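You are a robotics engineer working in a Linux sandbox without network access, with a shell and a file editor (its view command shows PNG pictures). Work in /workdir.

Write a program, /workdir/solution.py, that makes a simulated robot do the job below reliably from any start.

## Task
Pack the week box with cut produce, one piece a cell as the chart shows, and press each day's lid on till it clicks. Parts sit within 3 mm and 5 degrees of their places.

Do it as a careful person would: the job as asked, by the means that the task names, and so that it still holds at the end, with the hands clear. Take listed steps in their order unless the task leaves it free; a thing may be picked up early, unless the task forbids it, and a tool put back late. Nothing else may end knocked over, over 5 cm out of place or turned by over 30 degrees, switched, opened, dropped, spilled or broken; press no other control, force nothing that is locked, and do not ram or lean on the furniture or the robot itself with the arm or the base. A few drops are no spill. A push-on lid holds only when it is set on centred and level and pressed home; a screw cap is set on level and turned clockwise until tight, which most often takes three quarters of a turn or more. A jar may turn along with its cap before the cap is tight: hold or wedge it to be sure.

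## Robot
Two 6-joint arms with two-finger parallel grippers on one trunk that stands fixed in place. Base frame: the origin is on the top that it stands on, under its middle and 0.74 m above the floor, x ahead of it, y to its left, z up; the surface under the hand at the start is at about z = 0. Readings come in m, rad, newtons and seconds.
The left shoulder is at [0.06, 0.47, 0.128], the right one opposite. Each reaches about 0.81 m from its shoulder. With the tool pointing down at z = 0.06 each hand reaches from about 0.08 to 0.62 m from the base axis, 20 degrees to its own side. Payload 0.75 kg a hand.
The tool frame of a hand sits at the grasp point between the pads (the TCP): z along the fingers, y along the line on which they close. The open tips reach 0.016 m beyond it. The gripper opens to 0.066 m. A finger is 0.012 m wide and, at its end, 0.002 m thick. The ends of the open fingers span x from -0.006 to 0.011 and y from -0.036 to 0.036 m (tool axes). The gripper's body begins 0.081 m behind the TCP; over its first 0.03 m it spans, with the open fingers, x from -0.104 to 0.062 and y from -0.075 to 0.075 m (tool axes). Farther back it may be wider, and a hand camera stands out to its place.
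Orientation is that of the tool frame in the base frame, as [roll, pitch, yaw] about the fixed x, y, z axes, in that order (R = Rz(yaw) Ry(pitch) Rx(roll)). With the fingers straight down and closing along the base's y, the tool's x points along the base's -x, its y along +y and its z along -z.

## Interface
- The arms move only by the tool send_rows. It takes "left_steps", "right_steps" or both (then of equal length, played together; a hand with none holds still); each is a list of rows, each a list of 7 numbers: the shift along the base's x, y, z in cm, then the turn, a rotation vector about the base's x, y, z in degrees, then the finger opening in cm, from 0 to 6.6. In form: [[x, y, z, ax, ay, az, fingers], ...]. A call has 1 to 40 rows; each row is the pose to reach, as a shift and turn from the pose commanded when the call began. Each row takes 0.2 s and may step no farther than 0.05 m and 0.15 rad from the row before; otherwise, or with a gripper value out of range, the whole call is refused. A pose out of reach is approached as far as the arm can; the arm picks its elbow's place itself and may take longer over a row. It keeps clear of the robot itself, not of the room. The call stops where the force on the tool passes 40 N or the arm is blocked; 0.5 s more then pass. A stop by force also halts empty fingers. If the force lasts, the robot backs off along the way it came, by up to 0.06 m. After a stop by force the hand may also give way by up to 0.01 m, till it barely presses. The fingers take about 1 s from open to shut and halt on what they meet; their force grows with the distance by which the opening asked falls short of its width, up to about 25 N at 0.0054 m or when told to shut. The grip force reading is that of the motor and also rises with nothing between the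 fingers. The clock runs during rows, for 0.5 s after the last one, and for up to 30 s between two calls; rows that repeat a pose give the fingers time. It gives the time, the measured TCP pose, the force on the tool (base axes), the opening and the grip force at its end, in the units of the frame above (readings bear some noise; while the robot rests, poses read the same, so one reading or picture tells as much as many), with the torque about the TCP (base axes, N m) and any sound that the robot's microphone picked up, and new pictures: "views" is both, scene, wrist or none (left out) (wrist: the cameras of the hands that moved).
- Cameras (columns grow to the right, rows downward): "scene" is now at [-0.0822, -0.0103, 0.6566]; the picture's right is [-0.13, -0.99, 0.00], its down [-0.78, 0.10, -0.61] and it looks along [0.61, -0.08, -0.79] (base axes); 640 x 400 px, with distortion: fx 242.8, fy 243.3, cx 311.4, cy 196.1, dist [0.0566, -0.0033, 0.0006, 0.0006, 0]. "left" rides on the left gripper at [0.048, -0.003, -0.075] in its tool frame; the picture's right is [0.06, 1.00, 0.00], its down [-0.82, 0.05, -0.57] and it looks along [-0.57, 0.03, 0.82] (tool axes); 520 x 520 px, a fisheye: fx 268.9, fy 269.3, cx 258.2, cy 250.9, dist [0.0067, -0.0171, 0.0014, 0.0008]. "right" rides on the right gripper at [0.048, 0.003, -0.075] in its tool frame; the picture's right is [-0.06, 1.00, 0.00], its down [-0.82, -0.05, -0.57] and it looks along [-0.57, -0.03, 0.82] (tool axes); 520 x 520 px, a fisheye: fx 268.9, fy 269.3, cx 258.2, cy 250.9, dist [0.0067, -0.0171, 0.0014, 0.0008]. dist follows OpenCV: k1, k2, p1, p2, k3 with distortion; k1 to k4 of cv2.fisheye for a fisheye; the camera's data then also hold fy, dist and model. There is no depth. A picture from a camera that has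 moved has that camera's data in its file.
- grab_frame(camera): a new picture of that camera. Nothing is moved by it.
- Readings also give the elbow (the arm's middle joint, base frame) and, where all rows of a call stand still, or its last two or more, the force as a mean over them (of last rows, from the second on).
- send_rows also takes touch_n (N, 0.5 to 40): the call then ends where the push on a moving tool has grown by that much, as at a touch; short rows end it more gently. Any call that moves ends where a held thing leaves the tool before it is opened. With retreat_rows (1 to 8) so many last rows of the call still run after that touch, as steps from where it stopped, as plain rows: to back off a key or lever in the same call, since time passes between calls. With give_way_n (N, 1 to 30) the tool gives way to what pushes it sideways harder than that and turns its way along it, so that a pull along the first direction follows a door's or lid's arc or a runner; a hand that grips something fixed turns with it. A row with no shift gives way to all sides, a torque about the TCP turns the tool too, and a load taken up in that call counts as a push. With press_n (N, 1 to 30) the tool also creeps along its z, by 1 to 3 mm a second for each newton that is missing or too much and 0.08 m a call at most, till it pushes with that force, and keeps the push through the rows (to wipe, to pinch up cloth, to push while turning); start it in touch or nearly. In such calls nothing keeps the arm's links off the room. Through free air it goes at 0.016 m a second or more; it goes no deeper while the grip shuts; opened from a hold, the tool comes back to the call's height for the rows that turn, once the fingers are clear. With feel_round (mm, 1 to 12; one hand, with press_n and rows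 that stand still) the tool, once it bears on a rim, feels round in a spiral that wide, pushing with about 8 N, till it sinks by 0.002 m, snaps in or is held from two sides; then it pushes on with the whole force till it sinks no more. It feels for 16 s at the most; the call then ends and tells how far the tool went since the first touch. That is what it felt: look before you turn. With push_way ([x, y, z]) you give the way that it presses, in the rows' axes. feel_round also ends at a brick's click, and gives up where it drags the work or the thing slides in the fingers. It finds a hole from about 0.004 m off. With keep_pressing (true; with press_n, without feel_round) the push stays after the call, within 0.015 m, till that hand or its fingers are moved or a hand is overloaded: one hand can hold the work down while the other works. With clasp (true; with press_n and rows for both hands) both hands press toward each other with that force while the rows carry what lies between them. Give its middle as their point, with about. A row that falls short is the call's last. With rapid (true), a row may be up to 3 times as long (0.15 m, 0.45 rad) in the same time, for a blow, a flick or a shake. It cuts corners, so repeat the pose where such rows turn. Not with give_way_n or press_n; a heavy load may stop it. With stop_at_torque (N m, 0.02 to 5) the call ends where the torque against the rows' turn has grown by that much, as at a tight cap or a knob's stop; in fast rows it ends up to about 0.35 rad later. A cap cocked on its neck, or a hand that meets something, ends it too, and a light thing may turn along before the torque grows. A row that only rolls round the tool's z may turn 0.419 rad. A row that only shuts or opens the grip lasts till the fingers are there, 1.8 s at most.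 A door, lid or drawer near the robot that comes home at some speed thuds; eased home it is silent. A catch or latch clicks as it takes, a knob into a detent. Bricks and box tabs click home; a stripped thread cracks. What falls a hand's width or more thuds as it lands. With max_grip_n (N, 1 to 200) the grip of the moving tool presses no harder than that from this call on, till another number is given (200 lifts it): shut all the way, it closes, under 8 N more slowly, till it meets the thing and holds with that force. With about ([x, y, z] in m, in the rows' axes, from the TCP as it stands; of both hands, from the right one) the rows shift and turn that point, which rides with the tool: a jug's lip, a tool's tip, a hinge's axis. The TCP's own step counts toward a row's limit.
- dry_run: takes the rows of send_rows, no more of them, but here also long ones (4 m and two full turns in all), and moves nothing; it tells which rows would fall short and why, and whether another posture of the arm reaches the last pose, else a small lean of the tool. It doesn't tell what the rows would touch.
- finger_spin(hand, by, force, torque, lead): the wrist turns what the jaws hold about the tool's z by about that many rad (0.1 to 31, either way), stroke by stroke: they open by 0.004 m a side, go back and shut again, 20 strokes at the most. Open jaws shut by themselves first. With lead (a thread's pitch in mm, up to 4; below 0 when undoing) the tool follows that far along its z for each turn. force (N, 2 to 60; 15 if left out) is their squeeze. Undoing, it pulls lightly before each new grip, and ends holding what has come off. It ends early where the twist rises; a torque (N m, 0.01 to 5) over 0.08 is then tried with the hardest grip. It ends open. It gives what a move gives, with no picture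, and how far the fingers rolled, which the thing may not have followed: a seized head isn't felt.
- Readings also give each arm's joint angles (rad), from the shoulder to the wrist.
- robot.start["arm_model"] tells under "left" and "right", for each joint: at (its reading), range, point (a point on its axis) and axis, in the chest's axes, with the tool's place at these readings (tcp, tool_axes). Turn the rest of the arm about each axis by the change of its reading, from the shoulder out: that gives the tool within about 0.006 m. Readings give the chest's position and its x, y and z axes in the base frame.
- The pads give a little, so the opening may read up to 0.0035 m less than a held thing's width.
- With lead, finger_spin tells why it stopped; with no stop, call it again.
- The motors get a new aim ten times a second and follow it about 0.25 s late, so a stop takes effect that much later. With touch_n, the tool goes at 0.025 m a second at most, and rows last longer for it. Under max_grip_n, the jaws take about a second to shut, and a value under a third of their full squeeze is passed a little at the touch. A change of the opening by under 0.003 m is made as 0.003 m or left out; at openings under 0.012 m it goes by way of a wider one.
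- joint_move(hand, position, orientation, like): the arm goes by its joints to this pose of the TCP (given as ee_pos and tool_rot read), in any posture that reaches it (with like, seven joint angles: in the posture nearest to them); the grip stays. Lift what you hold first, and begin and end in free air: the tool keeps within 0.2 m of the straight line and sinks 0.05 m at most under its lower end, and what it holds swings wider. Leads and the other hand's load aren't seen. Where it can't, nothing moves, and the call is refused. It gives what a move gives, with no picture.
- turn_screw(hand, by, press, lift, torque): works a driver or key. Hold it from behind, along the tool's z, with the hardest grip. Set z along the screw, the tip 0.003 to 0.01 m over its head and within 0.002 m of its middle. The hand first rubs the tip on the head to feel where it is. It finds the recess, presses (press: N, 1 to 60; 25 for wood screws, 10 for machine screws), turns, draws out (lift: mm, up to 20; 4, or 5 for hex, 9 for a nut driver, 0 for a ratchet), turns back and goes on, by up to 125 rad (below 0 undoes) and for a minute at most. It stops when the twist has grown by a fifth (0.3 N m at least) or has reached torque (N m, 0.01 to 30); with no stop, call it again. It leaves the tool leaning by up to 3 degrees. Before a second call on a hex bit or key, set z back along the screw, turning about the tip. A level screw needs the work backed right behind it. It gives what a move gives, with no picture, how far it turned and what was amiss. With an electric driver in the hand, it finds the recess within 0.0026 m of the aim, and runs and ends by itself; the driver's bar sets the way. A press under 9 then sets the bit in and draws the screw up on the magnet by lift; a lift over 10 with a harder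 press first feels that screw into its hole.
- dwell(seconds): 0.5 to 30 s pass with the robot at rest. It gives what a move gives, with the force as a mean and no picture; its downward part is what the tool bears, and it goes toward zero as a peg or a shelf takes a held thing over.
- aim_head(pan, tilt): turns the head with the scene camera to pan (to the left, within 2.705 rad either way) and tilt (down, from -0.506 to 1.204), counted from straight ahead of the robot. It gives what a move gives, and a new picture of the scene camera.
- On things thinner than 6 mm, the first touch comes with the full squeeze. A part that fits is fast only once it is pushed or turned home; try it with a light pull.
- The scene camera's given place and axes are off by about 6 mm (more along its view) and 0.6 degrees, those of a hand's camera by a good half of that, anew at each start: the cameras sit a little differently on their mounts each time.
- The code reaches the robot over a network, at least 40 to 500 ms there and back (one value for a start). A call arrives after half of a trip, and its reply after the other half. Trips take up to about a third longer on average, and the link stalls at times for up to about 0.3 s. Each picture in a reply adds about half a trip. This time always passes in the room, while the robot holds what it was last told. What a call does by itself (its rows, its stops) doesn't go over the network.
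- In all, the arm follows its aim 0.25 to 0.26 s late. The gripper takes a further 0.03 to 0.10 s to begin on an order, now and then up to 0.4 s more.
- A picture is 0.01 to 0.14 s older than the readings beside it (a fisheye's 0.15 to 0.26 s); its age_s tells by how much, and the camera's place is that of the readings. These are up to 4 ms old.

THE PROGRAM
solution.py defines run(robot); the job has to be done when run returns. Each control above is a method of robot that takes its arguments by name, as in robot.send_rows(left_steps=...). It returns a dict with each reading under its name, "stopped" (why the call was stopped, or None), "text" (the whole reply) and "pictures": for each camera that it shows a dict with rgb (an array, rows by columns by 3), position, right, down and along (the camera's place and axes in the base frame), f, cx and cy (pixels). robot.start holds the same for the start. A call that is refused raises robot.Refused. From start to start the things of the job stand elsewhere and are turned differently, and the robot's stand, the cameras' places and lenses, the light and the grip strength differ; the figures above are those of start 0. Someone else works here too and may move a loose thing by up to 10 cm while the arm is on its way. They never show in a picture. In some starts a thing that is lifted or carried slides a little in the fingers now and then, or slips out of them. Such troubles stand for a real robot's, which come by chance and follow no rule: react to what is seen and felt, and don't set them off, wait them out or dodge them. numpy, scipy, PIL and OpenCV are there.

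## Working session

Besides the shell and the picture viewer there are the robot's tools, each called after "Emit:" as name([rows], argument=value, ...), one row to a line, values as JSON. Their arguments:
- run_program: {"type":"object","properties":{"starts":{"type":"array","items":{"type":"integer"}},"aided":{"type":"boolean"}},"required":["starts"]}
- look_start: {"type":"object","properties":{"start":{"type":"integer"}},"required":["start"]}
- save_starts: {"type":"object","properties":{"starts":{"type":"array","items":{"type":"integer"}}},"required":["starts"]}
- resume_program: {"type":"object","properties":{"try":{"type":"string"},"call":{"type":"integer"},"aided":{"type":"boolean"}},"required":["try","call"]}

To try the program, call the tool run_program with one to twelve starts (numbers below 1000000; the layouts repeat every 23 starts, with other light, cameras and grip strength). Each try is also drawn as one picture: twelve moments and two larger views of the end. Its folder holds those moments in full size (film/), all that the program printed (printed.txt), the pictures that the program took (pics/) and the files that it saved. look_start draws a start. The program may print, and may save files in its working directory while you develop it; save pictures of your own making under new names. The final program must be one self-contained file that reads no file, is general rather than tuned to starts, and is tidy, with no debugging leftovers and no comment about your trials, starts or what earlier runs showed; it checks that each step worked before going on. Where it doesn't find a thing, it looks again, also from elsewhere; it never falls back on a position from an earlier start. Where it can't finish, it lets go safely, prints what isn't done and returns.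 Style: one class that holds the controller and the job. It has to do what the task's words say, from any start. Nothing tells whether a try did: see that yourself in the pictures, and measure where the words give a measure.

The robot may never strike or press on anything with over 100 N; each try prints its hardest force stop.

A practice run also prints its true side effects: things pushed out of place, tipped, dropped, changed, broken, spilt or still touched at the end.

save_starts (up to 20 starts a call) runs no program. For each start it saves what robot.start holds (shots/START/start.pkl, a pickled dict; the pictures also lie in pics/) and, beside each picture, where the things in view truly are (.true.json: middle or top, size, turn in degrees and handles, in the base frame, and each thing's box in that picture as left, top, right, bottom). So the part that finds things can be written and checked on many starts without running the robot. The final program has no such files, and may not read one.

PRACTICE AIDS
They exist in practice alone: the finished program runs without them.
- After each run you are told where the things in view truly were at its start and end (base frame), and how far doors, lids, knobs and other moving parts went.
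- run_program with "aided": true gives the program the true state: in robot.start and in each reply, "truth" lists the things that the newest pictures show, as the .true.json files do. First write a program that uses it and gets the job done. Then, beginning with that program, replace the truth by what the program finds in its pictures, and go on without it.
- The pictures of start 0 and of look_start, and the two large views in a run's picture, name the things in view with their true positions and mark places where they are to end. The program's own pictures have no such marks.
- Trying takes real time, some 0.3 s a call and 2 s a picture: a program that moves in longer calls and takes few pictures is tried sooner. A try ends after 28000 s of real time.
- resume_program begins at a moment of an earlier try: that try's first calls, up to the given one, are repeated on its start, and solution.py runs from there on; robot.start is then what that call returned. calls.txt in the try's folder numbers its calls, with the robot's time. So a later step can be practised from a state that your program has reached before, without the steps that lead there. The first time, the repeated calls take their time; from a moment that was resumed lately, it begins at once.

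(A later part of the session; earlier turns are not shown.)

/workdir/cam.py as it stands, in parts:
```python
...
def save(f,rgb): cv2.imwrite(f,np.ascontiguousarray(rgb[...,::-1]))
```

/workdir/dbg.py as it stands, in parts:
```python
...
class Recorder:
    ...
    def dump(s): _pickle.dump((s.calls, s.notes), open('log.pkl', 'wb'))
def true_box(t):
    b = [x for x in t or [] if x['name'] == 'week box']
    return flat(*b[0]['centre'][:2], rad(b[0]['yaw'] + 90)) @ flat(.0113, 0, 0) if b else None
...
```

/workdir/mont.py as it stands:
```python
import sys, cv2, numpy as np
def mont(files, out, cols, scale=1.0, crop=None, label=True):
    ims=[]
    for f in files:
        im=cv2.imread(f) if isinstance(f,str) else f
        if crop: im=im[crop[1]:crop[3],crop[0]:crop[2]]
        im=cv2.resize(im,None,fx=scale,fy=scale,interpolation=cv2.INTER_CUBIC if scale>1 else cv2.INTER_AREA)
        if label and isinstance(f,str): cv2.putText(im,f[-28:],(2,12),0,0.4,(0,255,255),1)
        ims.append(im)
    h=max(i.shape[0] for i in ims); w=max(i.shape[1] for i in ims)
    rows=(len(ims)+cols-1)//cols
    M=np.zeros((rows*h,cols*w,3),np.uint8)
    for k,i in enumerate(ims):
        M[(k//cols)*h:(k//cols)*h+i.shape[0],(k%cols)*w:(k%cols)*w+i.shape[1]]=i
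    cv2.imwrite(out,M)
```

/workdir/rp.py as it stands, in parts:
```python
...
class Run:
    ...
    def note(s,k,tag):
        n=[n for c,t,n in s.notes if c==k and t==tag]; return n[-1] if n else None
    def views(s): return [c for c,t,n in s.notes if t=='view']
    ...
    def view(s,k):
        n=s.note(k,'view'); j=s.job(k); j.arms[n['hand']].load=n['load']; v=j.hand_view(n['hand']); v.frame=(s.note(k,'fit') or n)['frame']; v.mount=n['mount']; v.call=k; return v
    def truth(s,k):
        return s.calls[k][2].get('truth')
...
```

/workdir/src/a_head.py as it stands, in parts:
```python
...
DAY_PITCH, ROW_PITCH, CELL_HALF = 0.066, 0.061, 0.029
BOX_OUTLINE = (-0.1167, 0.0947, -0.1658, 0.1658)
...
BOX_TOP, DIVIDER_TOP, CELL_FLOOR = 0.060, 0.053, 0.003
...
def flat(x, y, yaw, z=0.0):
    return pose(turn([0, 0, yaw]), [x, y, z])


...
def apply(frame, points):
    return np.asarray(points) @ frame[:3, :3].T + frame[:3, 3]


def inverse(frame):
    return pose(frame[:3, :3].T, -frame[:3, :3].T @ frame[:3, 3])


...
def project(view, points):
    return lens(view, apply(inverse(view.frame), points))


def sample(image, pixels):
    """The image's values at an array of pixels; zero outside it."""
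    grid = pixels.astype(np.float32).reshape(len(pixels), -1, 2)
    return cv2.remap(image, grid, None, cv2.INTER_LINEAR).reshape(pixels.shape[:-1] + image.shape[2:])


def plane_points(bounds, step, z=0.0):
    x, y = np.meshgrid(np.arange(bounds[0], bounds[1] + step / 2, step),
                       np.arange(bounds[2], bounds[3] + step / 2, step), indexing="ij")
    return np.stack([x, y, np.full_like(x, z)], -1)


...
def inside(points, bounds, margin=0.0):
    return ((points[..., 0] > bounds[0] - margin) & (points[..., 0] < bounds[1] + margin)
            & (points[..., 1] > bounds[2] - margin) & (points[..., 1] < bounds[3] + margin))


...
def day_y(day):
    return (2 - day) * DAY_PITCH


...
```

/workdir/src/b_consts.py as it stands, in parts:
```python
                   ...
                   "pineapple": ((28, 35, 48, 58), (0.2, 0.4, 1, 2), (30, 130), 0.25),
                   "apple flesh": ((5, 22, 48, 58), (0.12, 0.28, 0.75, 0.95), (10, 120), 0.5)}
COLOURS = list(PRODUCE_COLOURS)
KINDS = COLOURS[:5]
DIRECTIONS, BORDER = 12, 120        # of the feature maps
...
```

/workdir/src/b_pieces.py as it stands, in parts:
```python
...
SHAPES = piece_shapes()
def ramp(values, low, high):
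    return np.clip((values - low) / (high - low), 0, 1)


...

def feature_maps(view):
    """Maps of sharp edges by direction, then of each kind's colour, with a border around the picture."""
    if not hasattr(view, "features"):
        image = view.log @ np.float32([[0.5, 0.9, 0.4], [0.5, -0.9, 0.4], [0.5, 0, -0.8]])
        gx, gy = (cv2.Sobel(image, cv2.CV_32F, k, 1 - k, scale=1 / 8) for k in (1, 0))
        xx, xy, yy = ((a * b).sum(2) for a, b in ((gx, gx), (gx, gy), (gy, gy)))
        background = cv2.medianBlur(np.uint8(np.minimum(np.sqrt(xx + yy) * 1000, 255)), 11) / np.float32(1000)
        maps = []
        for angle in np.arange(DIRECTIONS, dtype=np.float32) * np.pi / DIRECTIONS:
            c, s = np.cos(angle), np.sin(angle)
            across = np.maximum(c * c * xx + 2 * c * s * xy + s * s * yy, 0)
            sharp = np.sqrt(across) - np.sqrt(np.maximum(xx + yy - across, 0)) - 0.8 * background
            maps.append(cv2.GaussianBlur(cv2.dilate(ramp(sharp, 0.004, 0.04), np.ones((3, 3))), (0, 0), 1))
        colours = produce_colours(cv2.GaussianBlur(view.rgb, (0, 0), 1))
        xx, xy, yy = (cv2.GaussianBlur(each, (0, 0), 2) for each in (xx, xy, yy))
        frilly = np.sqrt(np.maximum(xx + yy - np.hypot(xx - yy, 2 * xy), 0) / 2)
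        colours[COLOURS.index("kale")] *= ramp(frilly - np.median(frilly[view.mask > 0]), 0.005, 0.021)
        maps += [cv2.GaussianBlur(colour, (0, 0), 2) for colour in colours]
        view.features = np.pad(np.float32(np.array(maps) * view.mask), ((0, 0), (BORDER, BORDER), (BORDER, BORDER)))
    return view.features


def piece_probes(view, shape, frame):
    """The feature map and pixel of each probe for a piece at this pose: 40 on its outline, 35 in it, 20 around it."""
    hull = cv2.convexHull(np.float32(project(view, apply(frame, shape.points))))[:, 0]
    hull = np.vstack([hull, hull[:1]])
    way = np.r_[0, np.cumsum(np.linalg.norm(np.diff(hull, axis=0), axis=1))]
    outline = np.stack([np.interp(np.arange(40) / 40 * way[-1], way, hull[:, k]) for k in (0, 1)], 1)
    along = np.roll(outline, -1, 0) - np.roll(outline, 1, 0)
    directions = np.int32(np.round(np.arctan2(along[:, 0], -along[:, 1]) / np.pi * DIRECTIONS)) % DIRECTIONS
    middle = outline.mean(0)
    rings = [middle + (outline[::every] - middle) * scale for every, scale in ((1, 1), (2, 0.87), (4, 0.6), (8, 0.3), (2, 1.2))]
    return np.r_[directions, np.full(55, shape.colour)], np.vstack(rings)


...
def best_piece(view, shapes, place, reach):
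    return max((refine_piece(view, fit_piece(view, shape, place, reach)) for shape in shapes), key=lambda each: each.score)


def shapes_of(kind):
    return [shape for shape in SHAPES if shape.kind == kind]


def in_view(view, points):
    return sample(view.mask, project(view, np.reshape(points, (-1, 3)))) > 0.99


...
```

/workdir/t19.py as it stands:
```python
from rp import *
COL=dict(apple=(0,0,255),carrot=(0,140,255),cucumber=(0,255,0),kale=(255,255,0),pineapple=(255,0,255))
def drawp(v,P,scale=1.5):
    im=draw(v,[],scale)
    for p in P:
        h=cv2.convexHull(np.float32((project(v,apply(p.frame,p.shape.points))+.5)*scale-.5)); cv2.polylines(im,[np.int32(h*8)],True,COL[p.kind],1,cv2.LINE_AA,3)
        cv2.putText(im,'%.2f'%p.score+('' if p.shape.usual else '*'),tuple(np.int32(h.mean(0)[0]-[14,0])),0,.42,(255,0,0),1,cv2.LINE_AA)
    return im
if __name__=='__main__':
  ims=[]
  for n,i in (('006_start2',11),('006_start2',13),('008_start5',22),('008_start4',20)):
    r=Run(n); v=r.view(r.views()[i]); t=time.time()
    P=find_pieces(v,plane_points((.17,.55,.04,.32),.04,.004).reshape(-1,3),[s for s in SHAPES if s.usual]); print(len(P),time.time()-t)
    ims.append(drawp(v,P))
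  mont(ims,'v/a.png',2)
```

View /workdir/v/a.png

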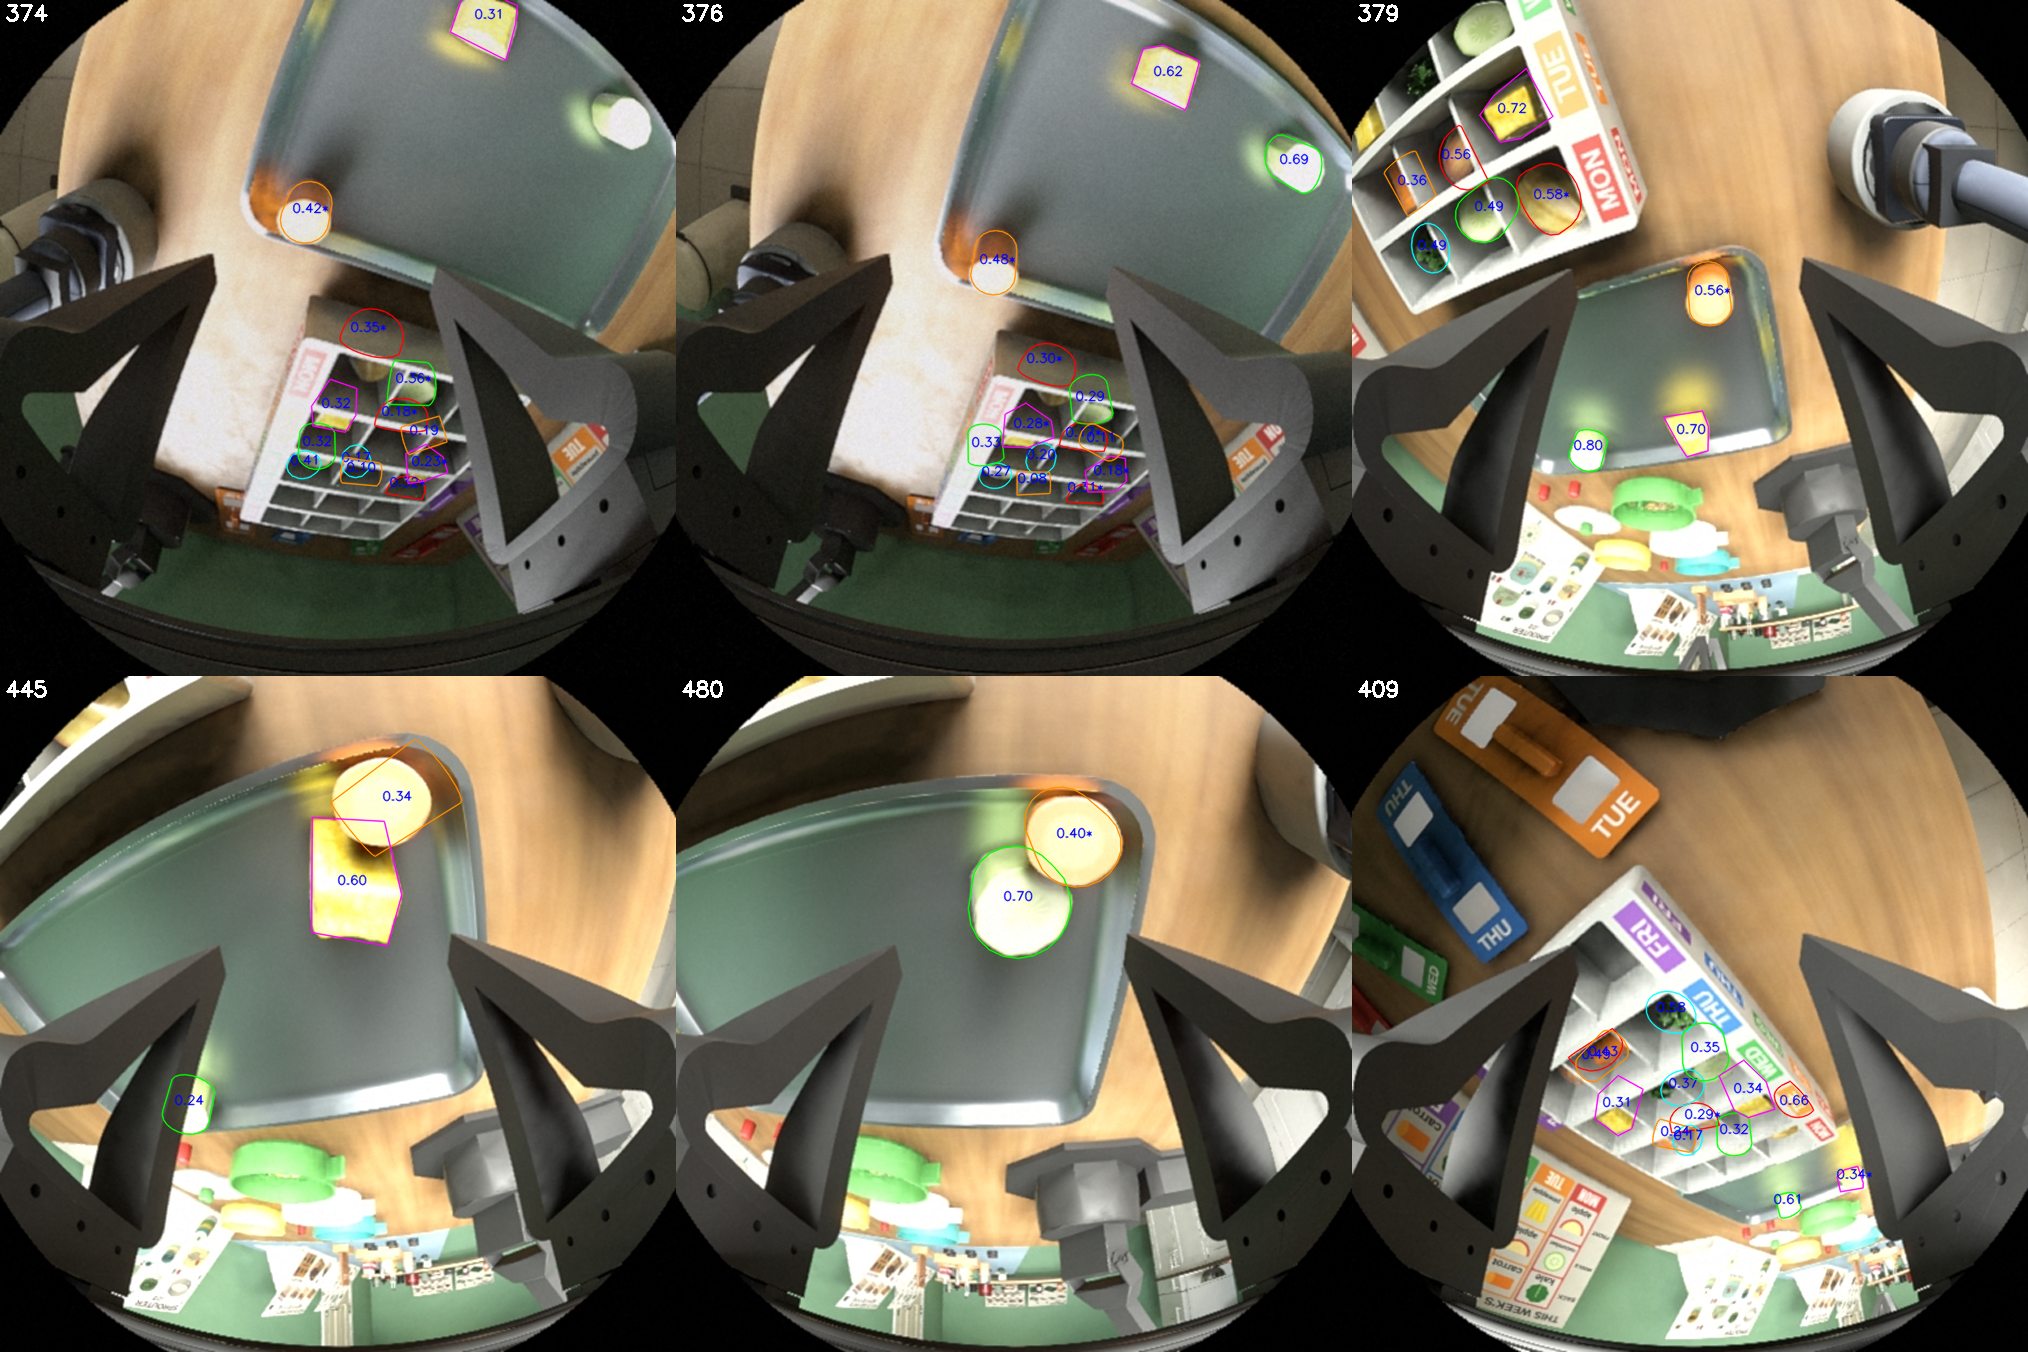

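```bash
cd /workdir && python3 - <<'E'
from rp import *
import pickle
for d in sorted(glob.glob('runs/*')):
    try:
        calls,notes=pickle.load(open(d+'/log.pkl','rb'))
        print(d[5:],len(calls),sum(t=='view' for c,t,n in notes),'T' if calls[0][2].get('truth') else '-',end=' | ')
    except Exception as e: pass
print()
for s in ('021_start54','021_start57','021_start53'):
    r=Run(s); out={'left':[],'right':[]}
    for k in r.views()[:40]:
        f=r.note(k,'fit')
        if not f: continue
        v=r.view(k); box=flat(*f['state'][24:])
        P=np.array([(x*ROW_PITCH+a,day_y(d)+b,BOX_TOP-.02) for x in (-1,0,1) for d in range(5) for a in (-.015,0,.015) for b in (-.015,0,.015)])
        P=apply(box,P); P=P[in_view(v,P)]
        if len(P)<30: continue
        c=sample(v.rgb.astype(np.float32),project(v,P)); m=np.median(np.log(c/c[:,1:2]),0)
        out[v.hand].append((int(100*m[0]),int(100*m[2]),int(np.median(c[:,1]))))
    for h in out: print(s,h,out[h][:12])
E
python3 -c "import sklearn" ; python3 -c "import matplotlib; print('mpl')"; ls shots/3 shots/3/pics 2>/dev/null; du -sh runs; df -h . | tail -1
```

```text
006_start1 66 30 T | 006_start2 66 30 T | 007_start2 124 51 T | 007_start4 129 51 T | 008_start4 206 62 T | 008_start5 205 62 T | 009_start10 65 28 T | 009_start11 65 28 T | 009_start12 65 28 T | 009_start13 65 28 T | 009_start14 65 28 T | 009_start15 65 28 T | 009_start16 65 28 T | 009_start17 65 28 T | 009_start6 63 27 T | 009_start7 65 28 T | 009_start8 65 28 T | 009_start9 17 6 T | 010_start1 151 35 T | 010_start2 131 32 T | 010_start9 151 38 T | 011_start1 128 31 T | 011_start2 187 40 T | 011_start3 193 38 T | 011_start4 73 22 T | 011_start5 205 43 T | 011_start6 191 40 T | 012_start3 58 19 T | 013_start3 35 0 T | 014_start3 186 48 T | 014_start9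 153 40 T | 015_start14 174 51 T | 015_start3 195 52 T | 016_start1 574 123 T | 016_start14 600 124 T | 016_start2 481 112 T | 016_start3 574 122 T | 016_start4 585 128 T | 016_start5 635 137 T | 019_start11 78 26 T | 019_start2 107 42 T | 020_start11 102 21 T | 021_start46 606 127 T | 021_start48 574 128 T | 021_start52 586 126 T | 021_start53 792 189 T | 021_start54 102 46 T | 021_start55 533 122 T | 021_start56 542 122 T | 021_start57 856 275 T | 021_start58 550 123 T | 021_start59 541 123 T | 022_start53 41 14 T | 022_start54 36 14 T | 022_start57 53 15 T | 023_start53 52 14 - | 023_start54 43 13 - | 
021_start54 left [(14, -13, 63), (14, -12, 84), (15, -13, 57), (15, -14, 49), (13, -12, 90), (13, -12, 73), (14, -14, 48), (12, -12, 71), (14, -13, 55), (13, -12, 100), (14, -17, 47), (13, -12, 105)]
021_start54 right [(1, -5, 74), (0, -7, 58), (0, -5, 86), (0, -5, 79), (1, -5, 93), (1, -5, 83), (0, -5, 76), (1, -5, 74), (0, -6, 68), (0, -5, 89), (1, -5, 82), (0, -4, 105)]
021_start57 left [(-1, -7, 59), (-2, -6, 78), (-1, -6, 50), (-2, -7, 49), (-2, -6, 90), (-1, -4, 74), (-1, -6, 46), (-3, -6, 87), (-1, -6, 56), (-3, -7, 92), (0, -7, 58), (-2, -9, 51)]
021_start57 right [(-3, -8, 60), (-2, -9, 58), (-2, -7, 63), (-3, -8, 58), (-2, -7, 82), (-2, -7, 67), (-2, -9, 46), (-2, -10, 42), (-1, -8, 93), (-2, -9, 100), (2, -9, 82), (0, -19, 108)]
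021_start53 left [(-3, -17, 65), (-4, -17, 71), (-2, -17, 62), (-3, -17, 56), (-3, -17, 104), (-3, -17, 70), (-2, -17, 76), (-2, -17, 72), (-4, -17, 93), (-2, -17, 76), (-2, -18, 62), (-4, -17, 96)]
021_start53 right [(2, -15, 92), (1, -17, 83), (2, -14, 88), (1, -15, 82), (2, -14, 112), (2, -14, 105), (2, -16, 79), (2, -16, 122), (2, -15, 128), (4, -19, 103), (2, -21, 107)]
shots/3:
pics
start.pkl

shots/3/pics:
000_left.json
000_left.png
000_left.true.json
000_right.json
000_right.png
000_right.true.json
000_scene.json
000_scene.png
000_scene.true.json
1.9G	runs
/dev/vda        252G  3.8G   78G   5% /Traceback (most recent call last):
  File "<string>", line 1, in <module>
    import sklearn
ModuleNotFoundError: No module named 'sklearn'
Traceback (most recent call last):
  File "<string>", line 1, in <module>
    import matplotlib; print('mpl')
    ^^^^^^^^^^^^^^^^^
ModuleNotFoundError: No module named 'matplotlib'
```

```bash
cd /workdir && cat > t58.py <<'E'
# colour dataset from aided runs
from rp import *
rng=np.random.default_rng(0)
def white_of(r):
    out={'left':[],'right':[]}
    for k in r.views()[:14]:
        f=r.note(k,'fit')
        if not f: continue
        v=r.view(k); box=flat(*f['state'][24:])
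        P=apply(box,np.array([(x*ROW_PITCH+a,day_y(d)+b,BOX_TOP-.02) for x in (-1,0,1) for d in range(5) for a in (-.015,0,.015) for b in (-.015,0,.015)])); P=P[in_view(v,P)]
        if len(P)>30:
            c=sample(v.rgb.astype(np.float32),project(v,P))+1; out[v.hand].append(np.median(c/c[:,1:2],0))
    return {h:np.median(o,0) for h,o in out.items() if o}
if __name__=='__main__':
  part=int(sys.argv[1]); data=[]
  runs=[d for d in sorted(glob.glob('runs/0*')) if d[5:8] in ('007','008','009','010','011','014','015','016','021')]
  for d in runs[part::2]:
    try: r=Run(d); W=white_of(r)
    except Exception as e: print(d,e); continue
    ks=[k for k in r.views()[10:] if r.note(k,'view')['hand'] in W and r.note(k,'view')['load'] is None]
    st=[c for c,t,n in r.notes if t=='say' and n['text'].startswith('aim')]
    if st: ks=[k for k in ks if k<st[0]-12]
    odd=[k for k in ks if any(t['name'].split()[0] in ('carrot','apple') and t['foot_top_z'][1]>.042 and t['centre'][1]>.03 for t in r.truth(k) or [])]
    pick=sorted(set(rng.permutation(ks)[:(30 if d[5:8] in('016','021') else 6)])|set(rng.permutation(odd)[:25])|set(ks[:3]))
    for k in pick:
        k=int(k); v=r.view(k); T=[t for t in r.truth(k) or [] if t['name'].split()[0] in KINDS]; box=r.note(k,'view').get('box'); 
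        if box is None: box=true_box(r.calls[0][2]['truth'])
        rec=dict(run=d,k=k,hand=v.hand,white=W[v.hand],pieces=[])
        for t in T:
            kind=t['name'].split()[0]; c=np.array(t['centre']); inbox=bool(inside(apply(inverse(box),c),BOX_OUTLINE))
            far=np.linalg.norm(c[:2]-v.frame[:2,3])
            if not in_view(v,c)[0] or far>(.06 if inbox else .16): rec['pieces'].append(dict(kind=kind,centre=c,inbox=inbox,ok=False)); continue
            sh=shapes_of(kind)
            if kind=='carrot': sh=[SHAPES[3 if t['foot_top_z'][1]>.042 else 2]]
            elif not inbox and kind!='apple' and k<ks[0]+12: sh=sh[:1]
            p=best_piece(v,sh,np.r_[c[:2],.003 if inbox else .004],.006)
            rec['pieces'].append(dict(kind=kind,centre=c,inbox=inbox,ok=bool(in_view(v,apply(p.frame,p.shape.points[::5])).mean()>.9),shape=[i for i,s in enumerate(SHAPES) if s is p.shape][0],frame=p.frame,score=p.score,top=t['foot_top_z'][1]))
        data.append(rec)
    print(d[5:],len(pick),end=' | ',flush=True)
  pickle.dump(data,open('col%d.pkl'%part,'wb'))
E
export OMP_NUM_THREADS=1; (timeout 560 python3 t58.py 0 & timeout 560 python3 t58.py 1; wait) 2>&1 | tail -12
```

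```text
007_start4 10 | 007_start2 11 | 008_start5 13 | 008_start4 15 | 009_start11 7 | 009_start10 8 | 009_start13 8 | 009_start12 9 | 009_start15 8 | 009_start14 9 | 009_start17 7 | 009_start7 8 | 009_start16 7 | 009_start9 0 | 010_start2 8 | 009_start6 8 | 011_start1 8 | 009_start8 8 | 011_start3 8 | 010_start1 8 | 011_start5 8 | 014_start3 0 | 015_start14 0 | 010_start9 9 | 011_start2 8 | 011_start4 8 | 016_start1 32 | 011_start6 9 | 014_start9 0 | 015_start3 0 | 016_start2 33 | 016_start14 32 | 016_start4 31 | 016_start3 31 | 021_start46 32 | 016_start5 33 | 021_start52 31 | 021_start48 33 | 021_start54 31 | 021_start53 48 | 021_start56 32 | 021_start55 30 | 021_start58 31 | 021_start57 52 | 021_start59 32 | 
```

```bash
cd /workdir && cat > t59.py <<'E'
# pixel samples
from rp import *
rng=np.random.default_rng(0)
D=pickle.load(open('col0.pkl','rb'))+pickle.load(open('col1.pkl','rb')); D.sort(key=lambda d:(d['run'],d['k']))
X=[];R=None
# classes: 0..4 kinds, 5 apple flesh, 6 carrot end, 7 tray, 8 table, 9 box
for i,rec in enumerate(D):
    if R is None or R.d!=rec['run']: R=Run(rec['run']); start=int(R.d.split('start')[1])
    v=R.view(rec['k']); rgb=cv2.GaussianBlur(v.rgb,(0,0),1).astype(np.float32); free=np.uint8(v.mask>.99)
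    def add(mask,cls,n,inbox=0):
        y,x=np.nonzero(mask)
        if len(y)<20: return
        s=rng.integers(len(y),size=n); X.append(np.c_[rgb[y[s],x[s]],np.tile(rec['white'][[0,2]],(n,1)),np.full(n,cls),np.full(n,start),np.full(n,i),np.full(n,inbox)])
    def hull(P,scale=1):
        q=project(v,P); q=q.mean(0)+(q-q.mean(0))*scale; m=np.zeros(v.mask.shape,np.uint8); cv2.fillConvexPoly(m,cv2.convexHull(np.int32(q)),1); return m
    big=np.array([(a,b,c) for a in(-.03,.03) for b in(-.03,.03) for c in(-.022,.025)])
    H=[hull(apply(p['frame'],SHAPES[p['shape']].points),1.15) if p['ok'] else hull(p['centre']+big) for p in rec['pieces']]
    for j,p in enumerate(rec['pieces']):
        if not p['ok']: continue
        s=SHAPES[p['shape']]; P=apply(p['frame'],s.points); m=hull(P,.55 if p['inbox'] else .85)*free
        cls=KINDS.index(p['kind'])
        if p['shape']==1: cls=5
        if p['shape']==3:
            top=hull(P[s.points[:,2]>.04],.85); add(top*free,6,120,p['inbox']); m=m*(1-hull(P[s.points[:,2]>.04],1.15))
        add(m,cls,60,p['inbox'])
    for h in H: free=free*(1-h)
    box=true_box(R.truth(rec['k'])); 
    if box is None: box=true_box(R.calls[0][2]['truth'])
    G=plane_points((-.2,.2,-.2,.2),.002,.01).reshape(-1,3)+[*v.frame[:2,3],0]; G=G[np.linalg.norm(G[:,:2]-v.frame[:2,3],axis=1)<.16]
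    def pts(P):
        m=np.zeros(v.mask.shape,np.uint8); q=np.int32(project(v,P)); q=q[(q>=0).all(1)&(q<520).all(1)]; m[q[:,1],q[:,0]]=1; return m
    B=hull(apply(box,[(x,y,z) for x in BOX_OUTLINE[:2] for y in BOX_OUTLINE[2:] for z in (0,.06)]))
    T=[p['centre'] for p in [dict(centre=t['centre']) for t in R.calls[0][2]['truth'] if t['name'].split()[0] in KINDS]]
    c=np.mean(T,0); loc=np.abs(G-c)
    if len(T)>=14:
        add(pts(G[(loc[:,0]<.165)&(loc[:,1]<.11)])*free*(1-B),7,150)
        add(pts(G[((loc[:,0]>.2)|(loc[:,1]>.15))&(G[:,1]<.3)&(G[:,1]>-.33)&(G[:,0]<.42)&(G[:,0]>.08)])*free*(1-B),8,100)
    Gb=G+[0,0,.05]; add(pts(Gb[inside(apply(inverse(box),Gb),(-.092,.092,-.16,.16))])*free,9,100)
X=np.vstack(X); np.save('colX.npy',X); print(X.shape,np.bincount(X[:,5].astype(int)))
E
python3 t59.py; cat > t60.py <<'E'
from rp import *
X=np.load('colX.npy'); names=KINDS+['apple flesh','carrot end','tray','table','box']; ims=[]
rng=np.random.default_rng(0)
for c,n in enumerate(names):
    S=X[X[:,5]==c]; S=S[rng.permutation(len(S))[:9000]]; rgb=S[:,:3]/np.c_[S[:,3],np.ones(len(S)),S[:,4]]
    L=np.log(rgb+12); a=L[:,0]-L[:,1]; b=L[:,1]-L[:,2]; g=L[:,1]
    im=np.full((300,600,3),30,np.uint8)
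    for t in np.arange(-.5,2,.25):
        cv2.line(im,(0,int(240-t*150)),(600,int(240-t*150)),(60,60,60) if abs(t)>.01 else (110,110,110),1)
    for t in (25,50,100,150,200,250):
        for o in (0,300): x=o+int((np.log(t+12)-2.8)*100); cv2.line(im,(x,0),(x,300),(60,60,60),1)
    for o,y in ((0,a),(300,b)):
        xx=np.clip(o+(g-2.8)*100,0,599).astype(int); yy=np.clip(240-y*150,0,299).astype(int); im[yy,xx]=np.clip(rgb[:,::-1]*.7+76,0,255)
    cv2.putText(im,n+'  r/g | g/b vs g',(5,18),0,.55,(255,255,255),1); ims.append(im)
mont(ims,'v/a.png',3,1)
E
python3 t60.py
```

```text
(303010, 9) [22020 27840 23820 16500 32400  1200  1680 90750 53800 33000]
```

View /workdir/v/a.png

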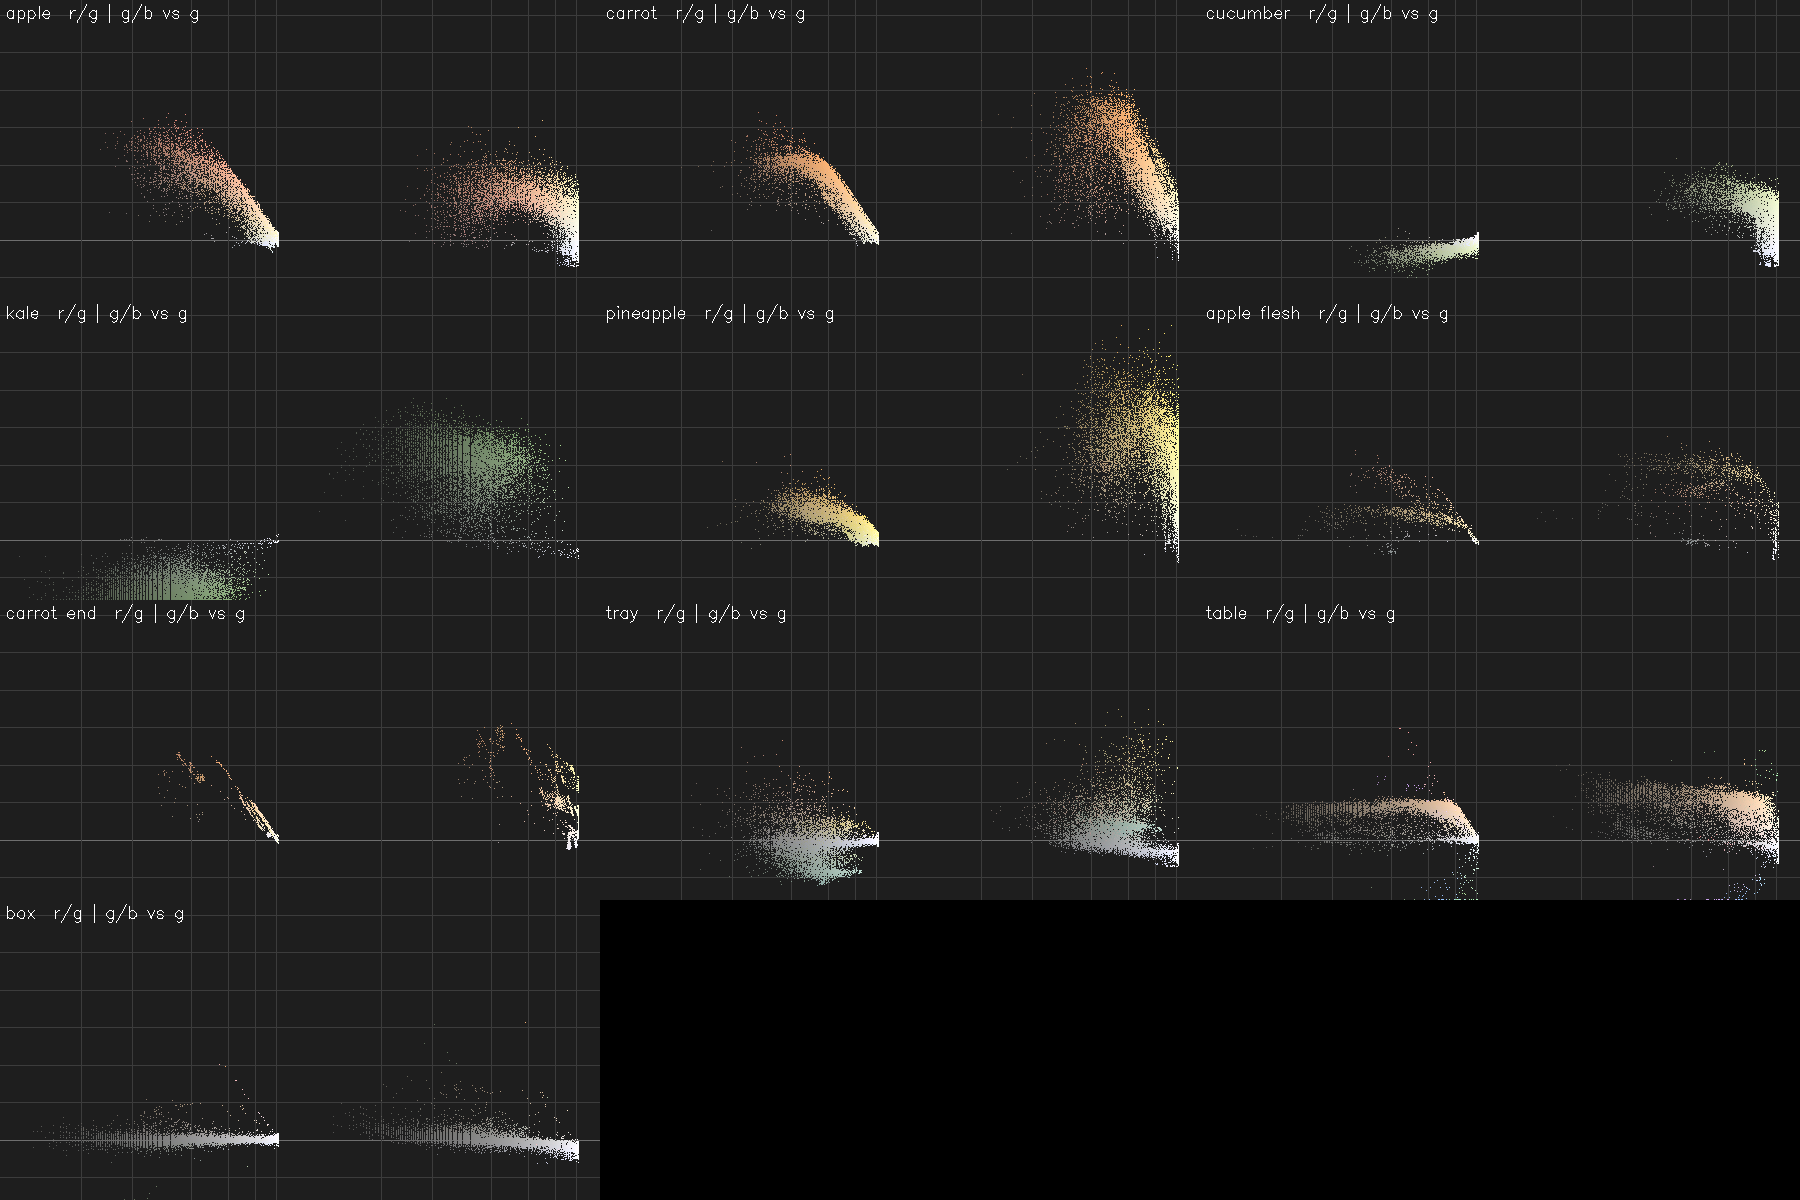

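```bash
cd /workdir && cat > t61.py <<'E'
import numpy as np
X=np.load('colX.npy'); names=['apple','carrot','cucumber','kale','pineapple','flesh','end','tray','table','box']
rgb=X[:,:3]/np.c_[X[:,3],np.ones(len(X)),X[:,4]]; L=np.log(rgb+12); a=L[:,0]-L[:,1]; b=L[:,1]-L[:,2]; g=rgb[:,1]
E=[0,30,55,90,135,180,215,235,256]
for c,n in enumerate(names):
    print(n)
    for nm,v in (('a',a),('b',b)):
        s=''
        for lo,hi in zip(E,E[1:]):
            m=(X[:,5]==c)&(g>=lo)&(g<hi)
            s+=('%4d%4d%4d'%tuple(100*np.percentile(v[m],[4,50,96])) if m.sum()>25 else ' '*12)+(' %2d%%|'%(100*m.sum()/(X[:,5]==c).sum()) if nm=='a' else '    |')
        print(' ',nm,s)
print(E)
E
python3 t61.py
```

```text
apple
  a               0%|  32  61  71  0%|  30  56  72  9%|  25  46  65 16%|  13  33  48 16%|  -1  16  29 15%|  -3   5  14 12%|  -2   0   5 29%|
  b                 |   0  26  56    |   2  28  50    |  12  31  50    |  15  29  46    |  -1  22  41    |  -9  14  35    | -12   1  26    |
carrot
  a               0%|   6  49  63  0%|  29  51  69  6%|  35  50  58 20%|  20  38  50 31%|   6  20  31 23%|   0  10  16  8%|  -2   1   7  8%|
  b                 |   4  55  84    |  18  60  92    |  23  73  94    |  30  58  86    |  14  36  60    |   5  24  46    |  -8  14  34    |
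cucumber
  a               0%|              0%| -18 -11  -3  0%| -17 -10  -3  5%| -14  -7  -2  9%| -10  -5  -1 18%|  -7  -3   0 15%|  -5  -1   1 50%|
  b                 |                |  17  28  40    |  13  31  43    |  13  28  41    |  -7  21  34    | -15  12  31    | -11   1  24    |
kale
  a  -49 -36 -17  2%| -47 -34 -17 17%| -44 -33 -15 44%| -43 -32 -14 29%| -42 -30  -4  5%| -36 -19  -1  0%| -28  -2   1  0%|  -2  -1   2  0%|
  b   26  56  78    |  19  56  78    |  14  52  71    |  14  50  68    |  -3  48  67    |  -8  26  61    | -11  -8  44    | -12  -8  -6    |
pineapple
  a               0%|   8  11  52  0%|   8  21  32  1%|   9  20  31 15%|   7  16  28 17%|   0  10  17 18%|  -2   5  12 14%|  -2   0   6 33%|
  b                 |  46  55 110    |  21  59 101    |  28  65 109    |  31  71 108    |  32  69 102    |   3  58  92    |   0  40  79    |
flesh
  a               0%|   1  11  21  5%|   0  19  47 13%|  -7  18  43 31%|   9  15  31 21%|   7  13  24 10%|   2   8  12  3%|  -2   0   4 14%|
  b                 |  10  29  56    |   9  46  57    |  -2  37  55    |  13  44  54    |  12  40  49    |   4  26  38    | -11   7  25    |
end
  a               0%|              0%|  24  53  57  2%|  16  42  52  7%|  21  29  50  5%|   8  18  25 20%|   2   3  13 24%|  -1   0   5 40%|
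  b                 |                |  33  58  71    |  34  64  74    |  13  34  67    |  18  26  55    |  -5   2  46    |  -3   7  47    |
tray
  a               0%| -19  11  40  0%| -17   0  28  9%| -22  -4  17 42%| -24  -4  12 30%| -21  -1  11  7%|  -3   0   8  2%|  -2   0   4  7%|
  b                 |   2  14  42    |  -4   6  31    |  -5   5  30    |  -8   7  47    | -10  -3  57    | -13  -7  51    | -16  -8  -4    |
table
  a   -4  17  23  0%|  -1  18  23 11%|  -1  20  25 11%|   0  22  27 11%|   3  21  25 29%|   0  18  23 20%| -10   9  15  8%| -12   0   6  7%|
  b    7  32  46    |   3  29  38    |   2  27  37    |   0  25  35    |   0  24  31    |  -3  22  29    |  -7  14  28    | -12  -2  22    |
box
  a   -4   1   9  2%|  -4   0   5 11%|  -4   0   7 27%|  -3   0   5 25%|  -2   0   3 14%|  -1   0   3  7%|  -2   0   3  4%|  -2   0   3  6%|
  b    1   7  21    |  -1   3  12    |  -3   1  10    |  -4   0   9    |  -6  -1   4    |  -9  -3   0    | -11  -4   0    | -12  -6  -1    |
[0, 30, 55, 90, 135, 180, 215, 235, 256]
```

```bash
cd /workdir && cat > t62.py <<'E'
# detection benchmark: t62.py MODEL PART
from rp import *
import rp
model,part=sys.argv[1],int(sys.argv[2])
D=pickle.load(open('col0.pkl','rb'))+pickle.load(open('col1.pkl','rb')); D.sort(key=lambda d:(d['run'],d['k']))
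CH=[['apple','cucumber','kale'],['pineapple','apple','carrot'],['cucumber','kale','pineapple'],['kale','carrot','apple'],['carrot','pineapple','cucumber']]
rng=np.random.default_rng(1)
if os.path.exists('m_%s.py'%model): exec(open('m_%s.py'%model).read(),rp.__dict__)
G=rp.__dict__; SH=G['SHAPES']; out=[]; R=None
u=rng.random(len(D))
for i,rec in enumerate(D):
    if i%2!=part: continue
    if R is None or R.d!=rec['run']: R=Run(rec['run'])
    v=R.view(rec['k']); v.white=np.float32(rec['white']); box=true_box(R.truth(rec['k']))
    if box is None: box=true_box(R.calls[0][2]['truth'])
    for p in rec['pieces']:
        if not p['ok']: continue
        place=np.r_[p['centre'][:2],.003 if p['inbox'] else .004]
        if u[i]>.45 and SH[p['shape']].usual and not p['inbox']: continue
        b=G['best_piece'](v,G['shapes_of'](p['kind']),place,.012)
        rv=G['best_piece'](v,[s for s in SH if s.usual and s.kind!=p['kind']],place,.012)
        out.append(('cell' if p['inbox'] else 'odd' if p['kind']=='carrot' and p['top']>.042 else 'tray',p['kind'],b.score,rv.score,i,b.shape.usual))
    for cell in np.ndindex(5,3):
        c=apply(box,[(cell[1]-1)*ROW_PITCH,day_y(cell[0]),.003])
        if np.linalg.norm(c[:2]-v.frame[:2,3])<.07 and in_view(v,c)[0] and v.frame[2,3]<.27 and all(np.linalg.norm(c[:2]-p['centre'][:2])>.03 for p in rec['pieces']):
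            kind=CH[cell[0]][cell[1]]; out.append(('empty',kind,G['best_piece'](v,G['shapes_of'](kind),c,.012).score,0,i,0))
    if u[i]<.14:
        P=plane_points((-.12,.12,-.12,.12),.04).reshape(-1,3); P=P[np.linalg.norm(P,axis=1)<.13]+[*v.frame[:2,3],.003]
        P=P[~inside(apply(inverse(box),P),BOX_OUTLINE)]
        for f in G['find_pieces'](v,P,SH):
            near=[p for p in rec['pieces'] if np.linalg.norm(p['centre'][:2]-f.frame[:2,3])<.025]
            if not any(p['kind']==f.kind for p in near): out.append(('wrong' if near else 'false',f.kind,f.score,0,i,[k for k,s in enumerate(SH) if s is f.shape][0],f.frame))
pickle.dump(out,open('bm_%s_%d.pkl'%(model,part),'wb'))
E
cat > t63.py <<'E'
import pickle,sys,numpy as np
K=['apple','carrot','cucumber','kale','pineapple']
for m in sys.argv[1:]:
    O=pickle.load(open('bm_%s_0.pkl'%m,'rb'))+pickle.load(open('bm_%s_1.pkl'%m,'rb')); print('==',m)
    for t in ('tray','odd','cell','empty','false','wrong'):
        s='%-6s'%t
        for k in K:
            S=np.array([o[2:4] for o in O if o[0]==t and o[1]==k])
            if not len(S): s+=' '*27+'|'; continue
            if t in('tray','odd','cell'): s+=' n%3d %2d %2d %2d %2d rival>%3d |'%(len(S),*(100*np.percentile(S[:,0],[0,2,10,50])),(S[:,1]>S[:,0]).sum())
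            elif t=='empty': s+=' n%3d max %2d p90 %2d         |'%(len(S),100*S[:,0].max(),100*np.percentile(S[:,0],90))
            else: s+=' >.4:%3d >.5:%3d >.6:%2d m%2d |'%((S[:,0]>.4).sum(),(S[:,0]>.5).sum(),(S[:,0]>.6).sum(),100*S[:,0].max())
        print(s)
E
cat > bm.sh <<'E'
export OMP_NUM_THREADS=1 OPENBLAS_NUM_THREADS=1
for m in "$@"; do python3 t62.py $m 0 & python3 t62.py $m 1; wait; done; python3 t63.py "$@"
E
cp -r src src_v1; time bash bm.sh old
```

```text
== old
tray   n172 11 38 57 75 rival>  2 | n194 44 53 67 84 rival>  3 | n168 30 43 52 81 rival> 12 | n123 53 59 69 77 rival>  0 | n229 30 38 50 80 rival>  2 |
odd                              | n 14 34 35 39 51 rival>  4 |                           |                           |                           |
cell   n 25 43 46 53 65 rival>  7 | n 25 65 66 73 78 rival>  0 | n 47 56 71 74 84 rival>  0 | n 25 63 68 73 77 rival>  0 | n 25 56 62 70 80 rival>  0 |
empty  n 25 max 38 p90 26         | n 43 max 16 p90 12         | n 36 max 32 p90 30         | n 21 max  9 p90  8         | n 20 max 15 p90 12         |
false  >.4: 19 >.5:  7 >.6: 0 m58 | >.4: 13 >.5:  5 >.6: 1 m60 | >.4:  6 >.5:  0 >.6: 0 m49 | >.4:  3 >.5:  1 >.6: 0 m53 | >.4:  6 >.5:  0 >.6: 0 m47 |
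wrong  >.4: 10 >.5:  7 >.6: 5 m71 |                           |                           | >.4:  0 >.5:  0 >.6: 0 m30 |                           |
real	4m46.698s
user	8m29.040s
sys	0m13.062s
```

```bash
cd /workdir && cat > m_band.py <<'E'
LEVELS = (25, 50, 110, 200, 238)
PRODUCE_COLOURS = {
 "apple":     ((30, 30, 22, 0, -3),   (72, 72, 62, 28, 6),   (0, 0, 8, 0, -14),     (50, 50, 50, 42, 28),    (0.3, 1, 1, 0.9, 0.55)),
 "carrot":    ((35, 35, 36, 6, -2),   (66, 66, 58, 30, 8),   (25, 25, 38, 18, -8),  (92, 92, 96, 60, 40),    (0.3, 1, 1, 0.9, 0.35)),
 "cucumber":  ((-18, -18, -17, -10, -5), (-3, -3, -3, -1, 2), (20, 20, 20, 8, -14), (43, 43, 43, 35, 26),    (0, 0.3, 0.9, 1, 0.85)),
 "kale":      ((-50,) * 5, (-20,) * 5, (22,) * 5, (78,) * 5, (1, 1, 1, 0.3, 0)),
 "pineapple": ((9, 9, 9, 0, -2), (32, 32, 31, 17, 6), (48, 48, 48, 38, 0), (112, 112, 112, 105, 85), (0, 0.7, 1, 1, 0.8)),
 "apple flesh": ((8, 8, 8, 5, -2), (24, 24, 22, 16, 5), (36, 36, 36, 28, -10), (57, 57, 56, 48, 28), (0.3, 1, 1, 1, 0.55)),
 "carrot end": ((35, 35, 30, 4, -2),   (66, 66, 58, 30, 8),   (25, 25, 35, 15, -10),  (92, 92, 96, 60, 45),    (0.3, 1, 1, 1, 0.7))}
COLOURS=list(PRODUCE_COLOURS); SHAPES[3].colour=DIRECTIONS+6
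def produce_colours(rgb):
    log=100*np.log(rgb+12); red,yellow,green=log[...,0]-log[...,1],log[...,1]-log[...,2],rgb[...,1]
    out=[]
    for rows in PRODUCE_COLOURS.values():
        a,b,c,d,w=(np.interp(green,LEVELS,row) for row in rows)
        out.append(w*ramp(np.minimum(red-a,b-red),-6,0)*ramp(np.minimum(yellow-c,d-yellow),-12,0))
    return out
import inspect
exec(open('/workdir/src_v1/b_pieces.py').read().split('def feature_maps')[1].split('def piece_probes')[0].join(['def feature_maps','']).replace('cv2.GaussianBlur(view.rgb, (0, 0), 1)','cv2.GaussianBlur(view.rgb/view.white, (0, 0), 1)'))
E
cat > t64.py <<'E'
import numpy as np
from scipy.ndimage import gaussian_filter
X=np.load('colX.npy'); rgb=X[:,:3]/np.c_[X[:,3],np.ones(len(X)),X[:,4]]; L=np.log(rgb+12)
F=np.c_[(L[:,0]-L[:,1]+.6)/.02,(L[:,1]-L[:,2]+.3)/.03,rgb[:,1]/8]
H=[]
for c in range(10):
    m=X[:,5]==c; h=np.histogramdd(F[m],bins=[np.arange(76),np.arange(56),np.arange(34)])[0]/m.sum()
    H.append(gaussian_filter(h,1.5 if c in(5,6) else 1))
H[6]=.5*H[6]+.5*H[1]
bg=(H[7]+H[8]+H[9])/3+3e-6
P=np.array([H[c]/(H[c]+.5*bg+.12*sum(H[o] for o in range(5) if o!={5:0,6:1}.get(c,c))) for c in range(7)]); np.save('bayes.npy',P.astype(np.float32))
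E
python3 t64.py; cat > m_bayes.py <<'E'
exec(open('/workdir/m_band.py').read())
_P=np.load('/workdir/bayes.npy')
def produce_colours(rgb):
    L=np.log(rgb+12); i=np.clip((L[...,0]-L[...,1]+.6)/.02,0,74).astype(int); j=np.clip((L[...,1]-L[...,2]+.3)/.03,0,54).astype(int); k=np.clip(rgb[...,1]/8,0,32).astype(int)
    return [p[i,j,k] for p in _P]
E
time bash bm.sh band bayes
```

```text
== band
tray   n172 13 38 57 78 rival>  1 | n194 37 49 61 81 rival>  4 | n168 35 44 68 87 rival>  0 | n123  1 26 58 71 rival>  3 | n229 26 33 50 79 rival>  4 |
odd                              | n 14 53 54 57 60 rival>  0 |                           |                           |                           |
cell   n 25 46 49 52 69 rival>  6 | n 25 66 69 76 83 rival>  0 | n 47 64 75 80 87 rival>  0 | n 25 56 56 60 64 rival>  0 | n 25 55 60 68 78 rival>  0 |
empty  n 25 max 24 p90 22         | n 43 max 21 p90 16         | n 36 max 25 p90 23         | n 21 max  0 p90  0         | n 20 max 22 p90 19         |
false  >.4: 21 >.5:  3 >.6: 1 m62 | >.4: 10 >.5:  4 >.6: 1 m60 | >.4:  2 >.5:  0 >.6: 0 m47 |                           | >.4:  2 >.5:  0 >.6: 0 m45 |
wrong  >.4:  3 >.5:  1 >.6: 1 m60 | >.4:  3 >.5:  0 >.6: 0 m46 |                           |                           |                           |
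== bayes
tray   n172 19 36 58 78 rival>  0 | n194 46 52 64 84 rival>  3 | n168 41 48 74 89 rival>  0 | n123 24 50 65 77 rival>  1 | n229 31 38 53 83 rival>  0 |
odd                              | n 14 52 52 55 64 rival>  1 |                           |                           |                           |
cell   n 25 50 51 54 63 rival>  4 | n 25 64 70 75 82 rival>  0 | n 47 68 77 82 90 rival>  0 | n 25 64 65 67 74 rival>  0 | n 25 58 65 74 83 rival>  0 |
empty  n 25 max 32 p90 24         | n 43 max 14 p90 11         | n 36 max 26 p90 22         | n 21 max  1 p90  1         | n 20 max 15 p90 15         |
false  >.4: 19 >.5:  3 >.6: 0 m55 | >.4:  9 >.5:  5 >.6: 0 m57 | >.4:  4 >.5:  0 >.6: 0 m45 |                           | >.4:  1 >.5:  0 >.6: 0 m43 |
wrong  >.4:  3 >.5:  1 >.6: 0 m56 | >.4:  1 >.5:  0 >.6: 0 m42 | >.4:  0 >.5:  0 >.6: 0 m34 |                           |                           |
real	8m45.965s
user	15m2.250s
sys	0m41.978s
```

```bash
cd /workdir && cat > t65.py <<'E'
from t19 import *
import rp
model=sys.argv[1]
if os.path.exists('m_%s.py'%model): exec(open('m_%s.py'%model).read(),rp.__dict__)
G=rp.__dict__
D=pickle.load(open('col0.pkl','rb'))+pickle.load(open('col1.pkl','rb')); D.sort(key=lambda d:(d['run'],d['k']))
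O=pickle.load(open('bm_%s_0.pkl'%model,'rb'))+pickle.load(open('bm_%s_1.pkl'%model,'rb')); ims=[]
def crop(v,b,txt):
    im=drawp(v,[b],1.0); c=project(v,apply(b.frame,[0,0,.02])); im=cv2.copyMakeBorder(im,90,90,90,90,0)
    x,y=np.clip(np.int32(c),0,519); im=im[y:y+180,x:x+180].copy(); cv2.putText(im,txt,(2,12),0,.4,(255,255,255),1); return im
if sys.argv[2]=='low':
  for k in KINDS:
    for o in sorted([o for o in O if o[0]=='tray' and o[1]==k],key=lambda o:o[2])[:8]:
        rec=D[o[4]]; v=Run(rec['run']).view(rec['k']); v.white=np.float32(rec['white'])
        B=[G['best_piece'](v,G['shapes_of'](k),np.r_[p['centre'][:2],.004],.012) for p in rec['pieces'] if p['ok'] and p['kind']==k and not p['inbox']]
        ims.append(crop(v,min(B,key=lambda b:abs(b.score-o[2])),rec['run'][5:]+' %d'%rec['k']))
else:
    for o in sorted([o for o in O if o[0] in('false','wrong')],key=lambda o:-o[2])[:32]:
        rec=D[o[4]]; v=Run(rec['run']).view(rec['k']); s=G['SHAPES'][o[5]]
        ims.append(crop(v,SimpleNamespace(shape=s,kind=s.kind,frame=o[6],score=o[2]),rec['run'][5:]+' %d'%rec['k']))
mont(ims,'v/a.png',8,1)
E
python3 t65.py band low
```

```text
(no output)
```

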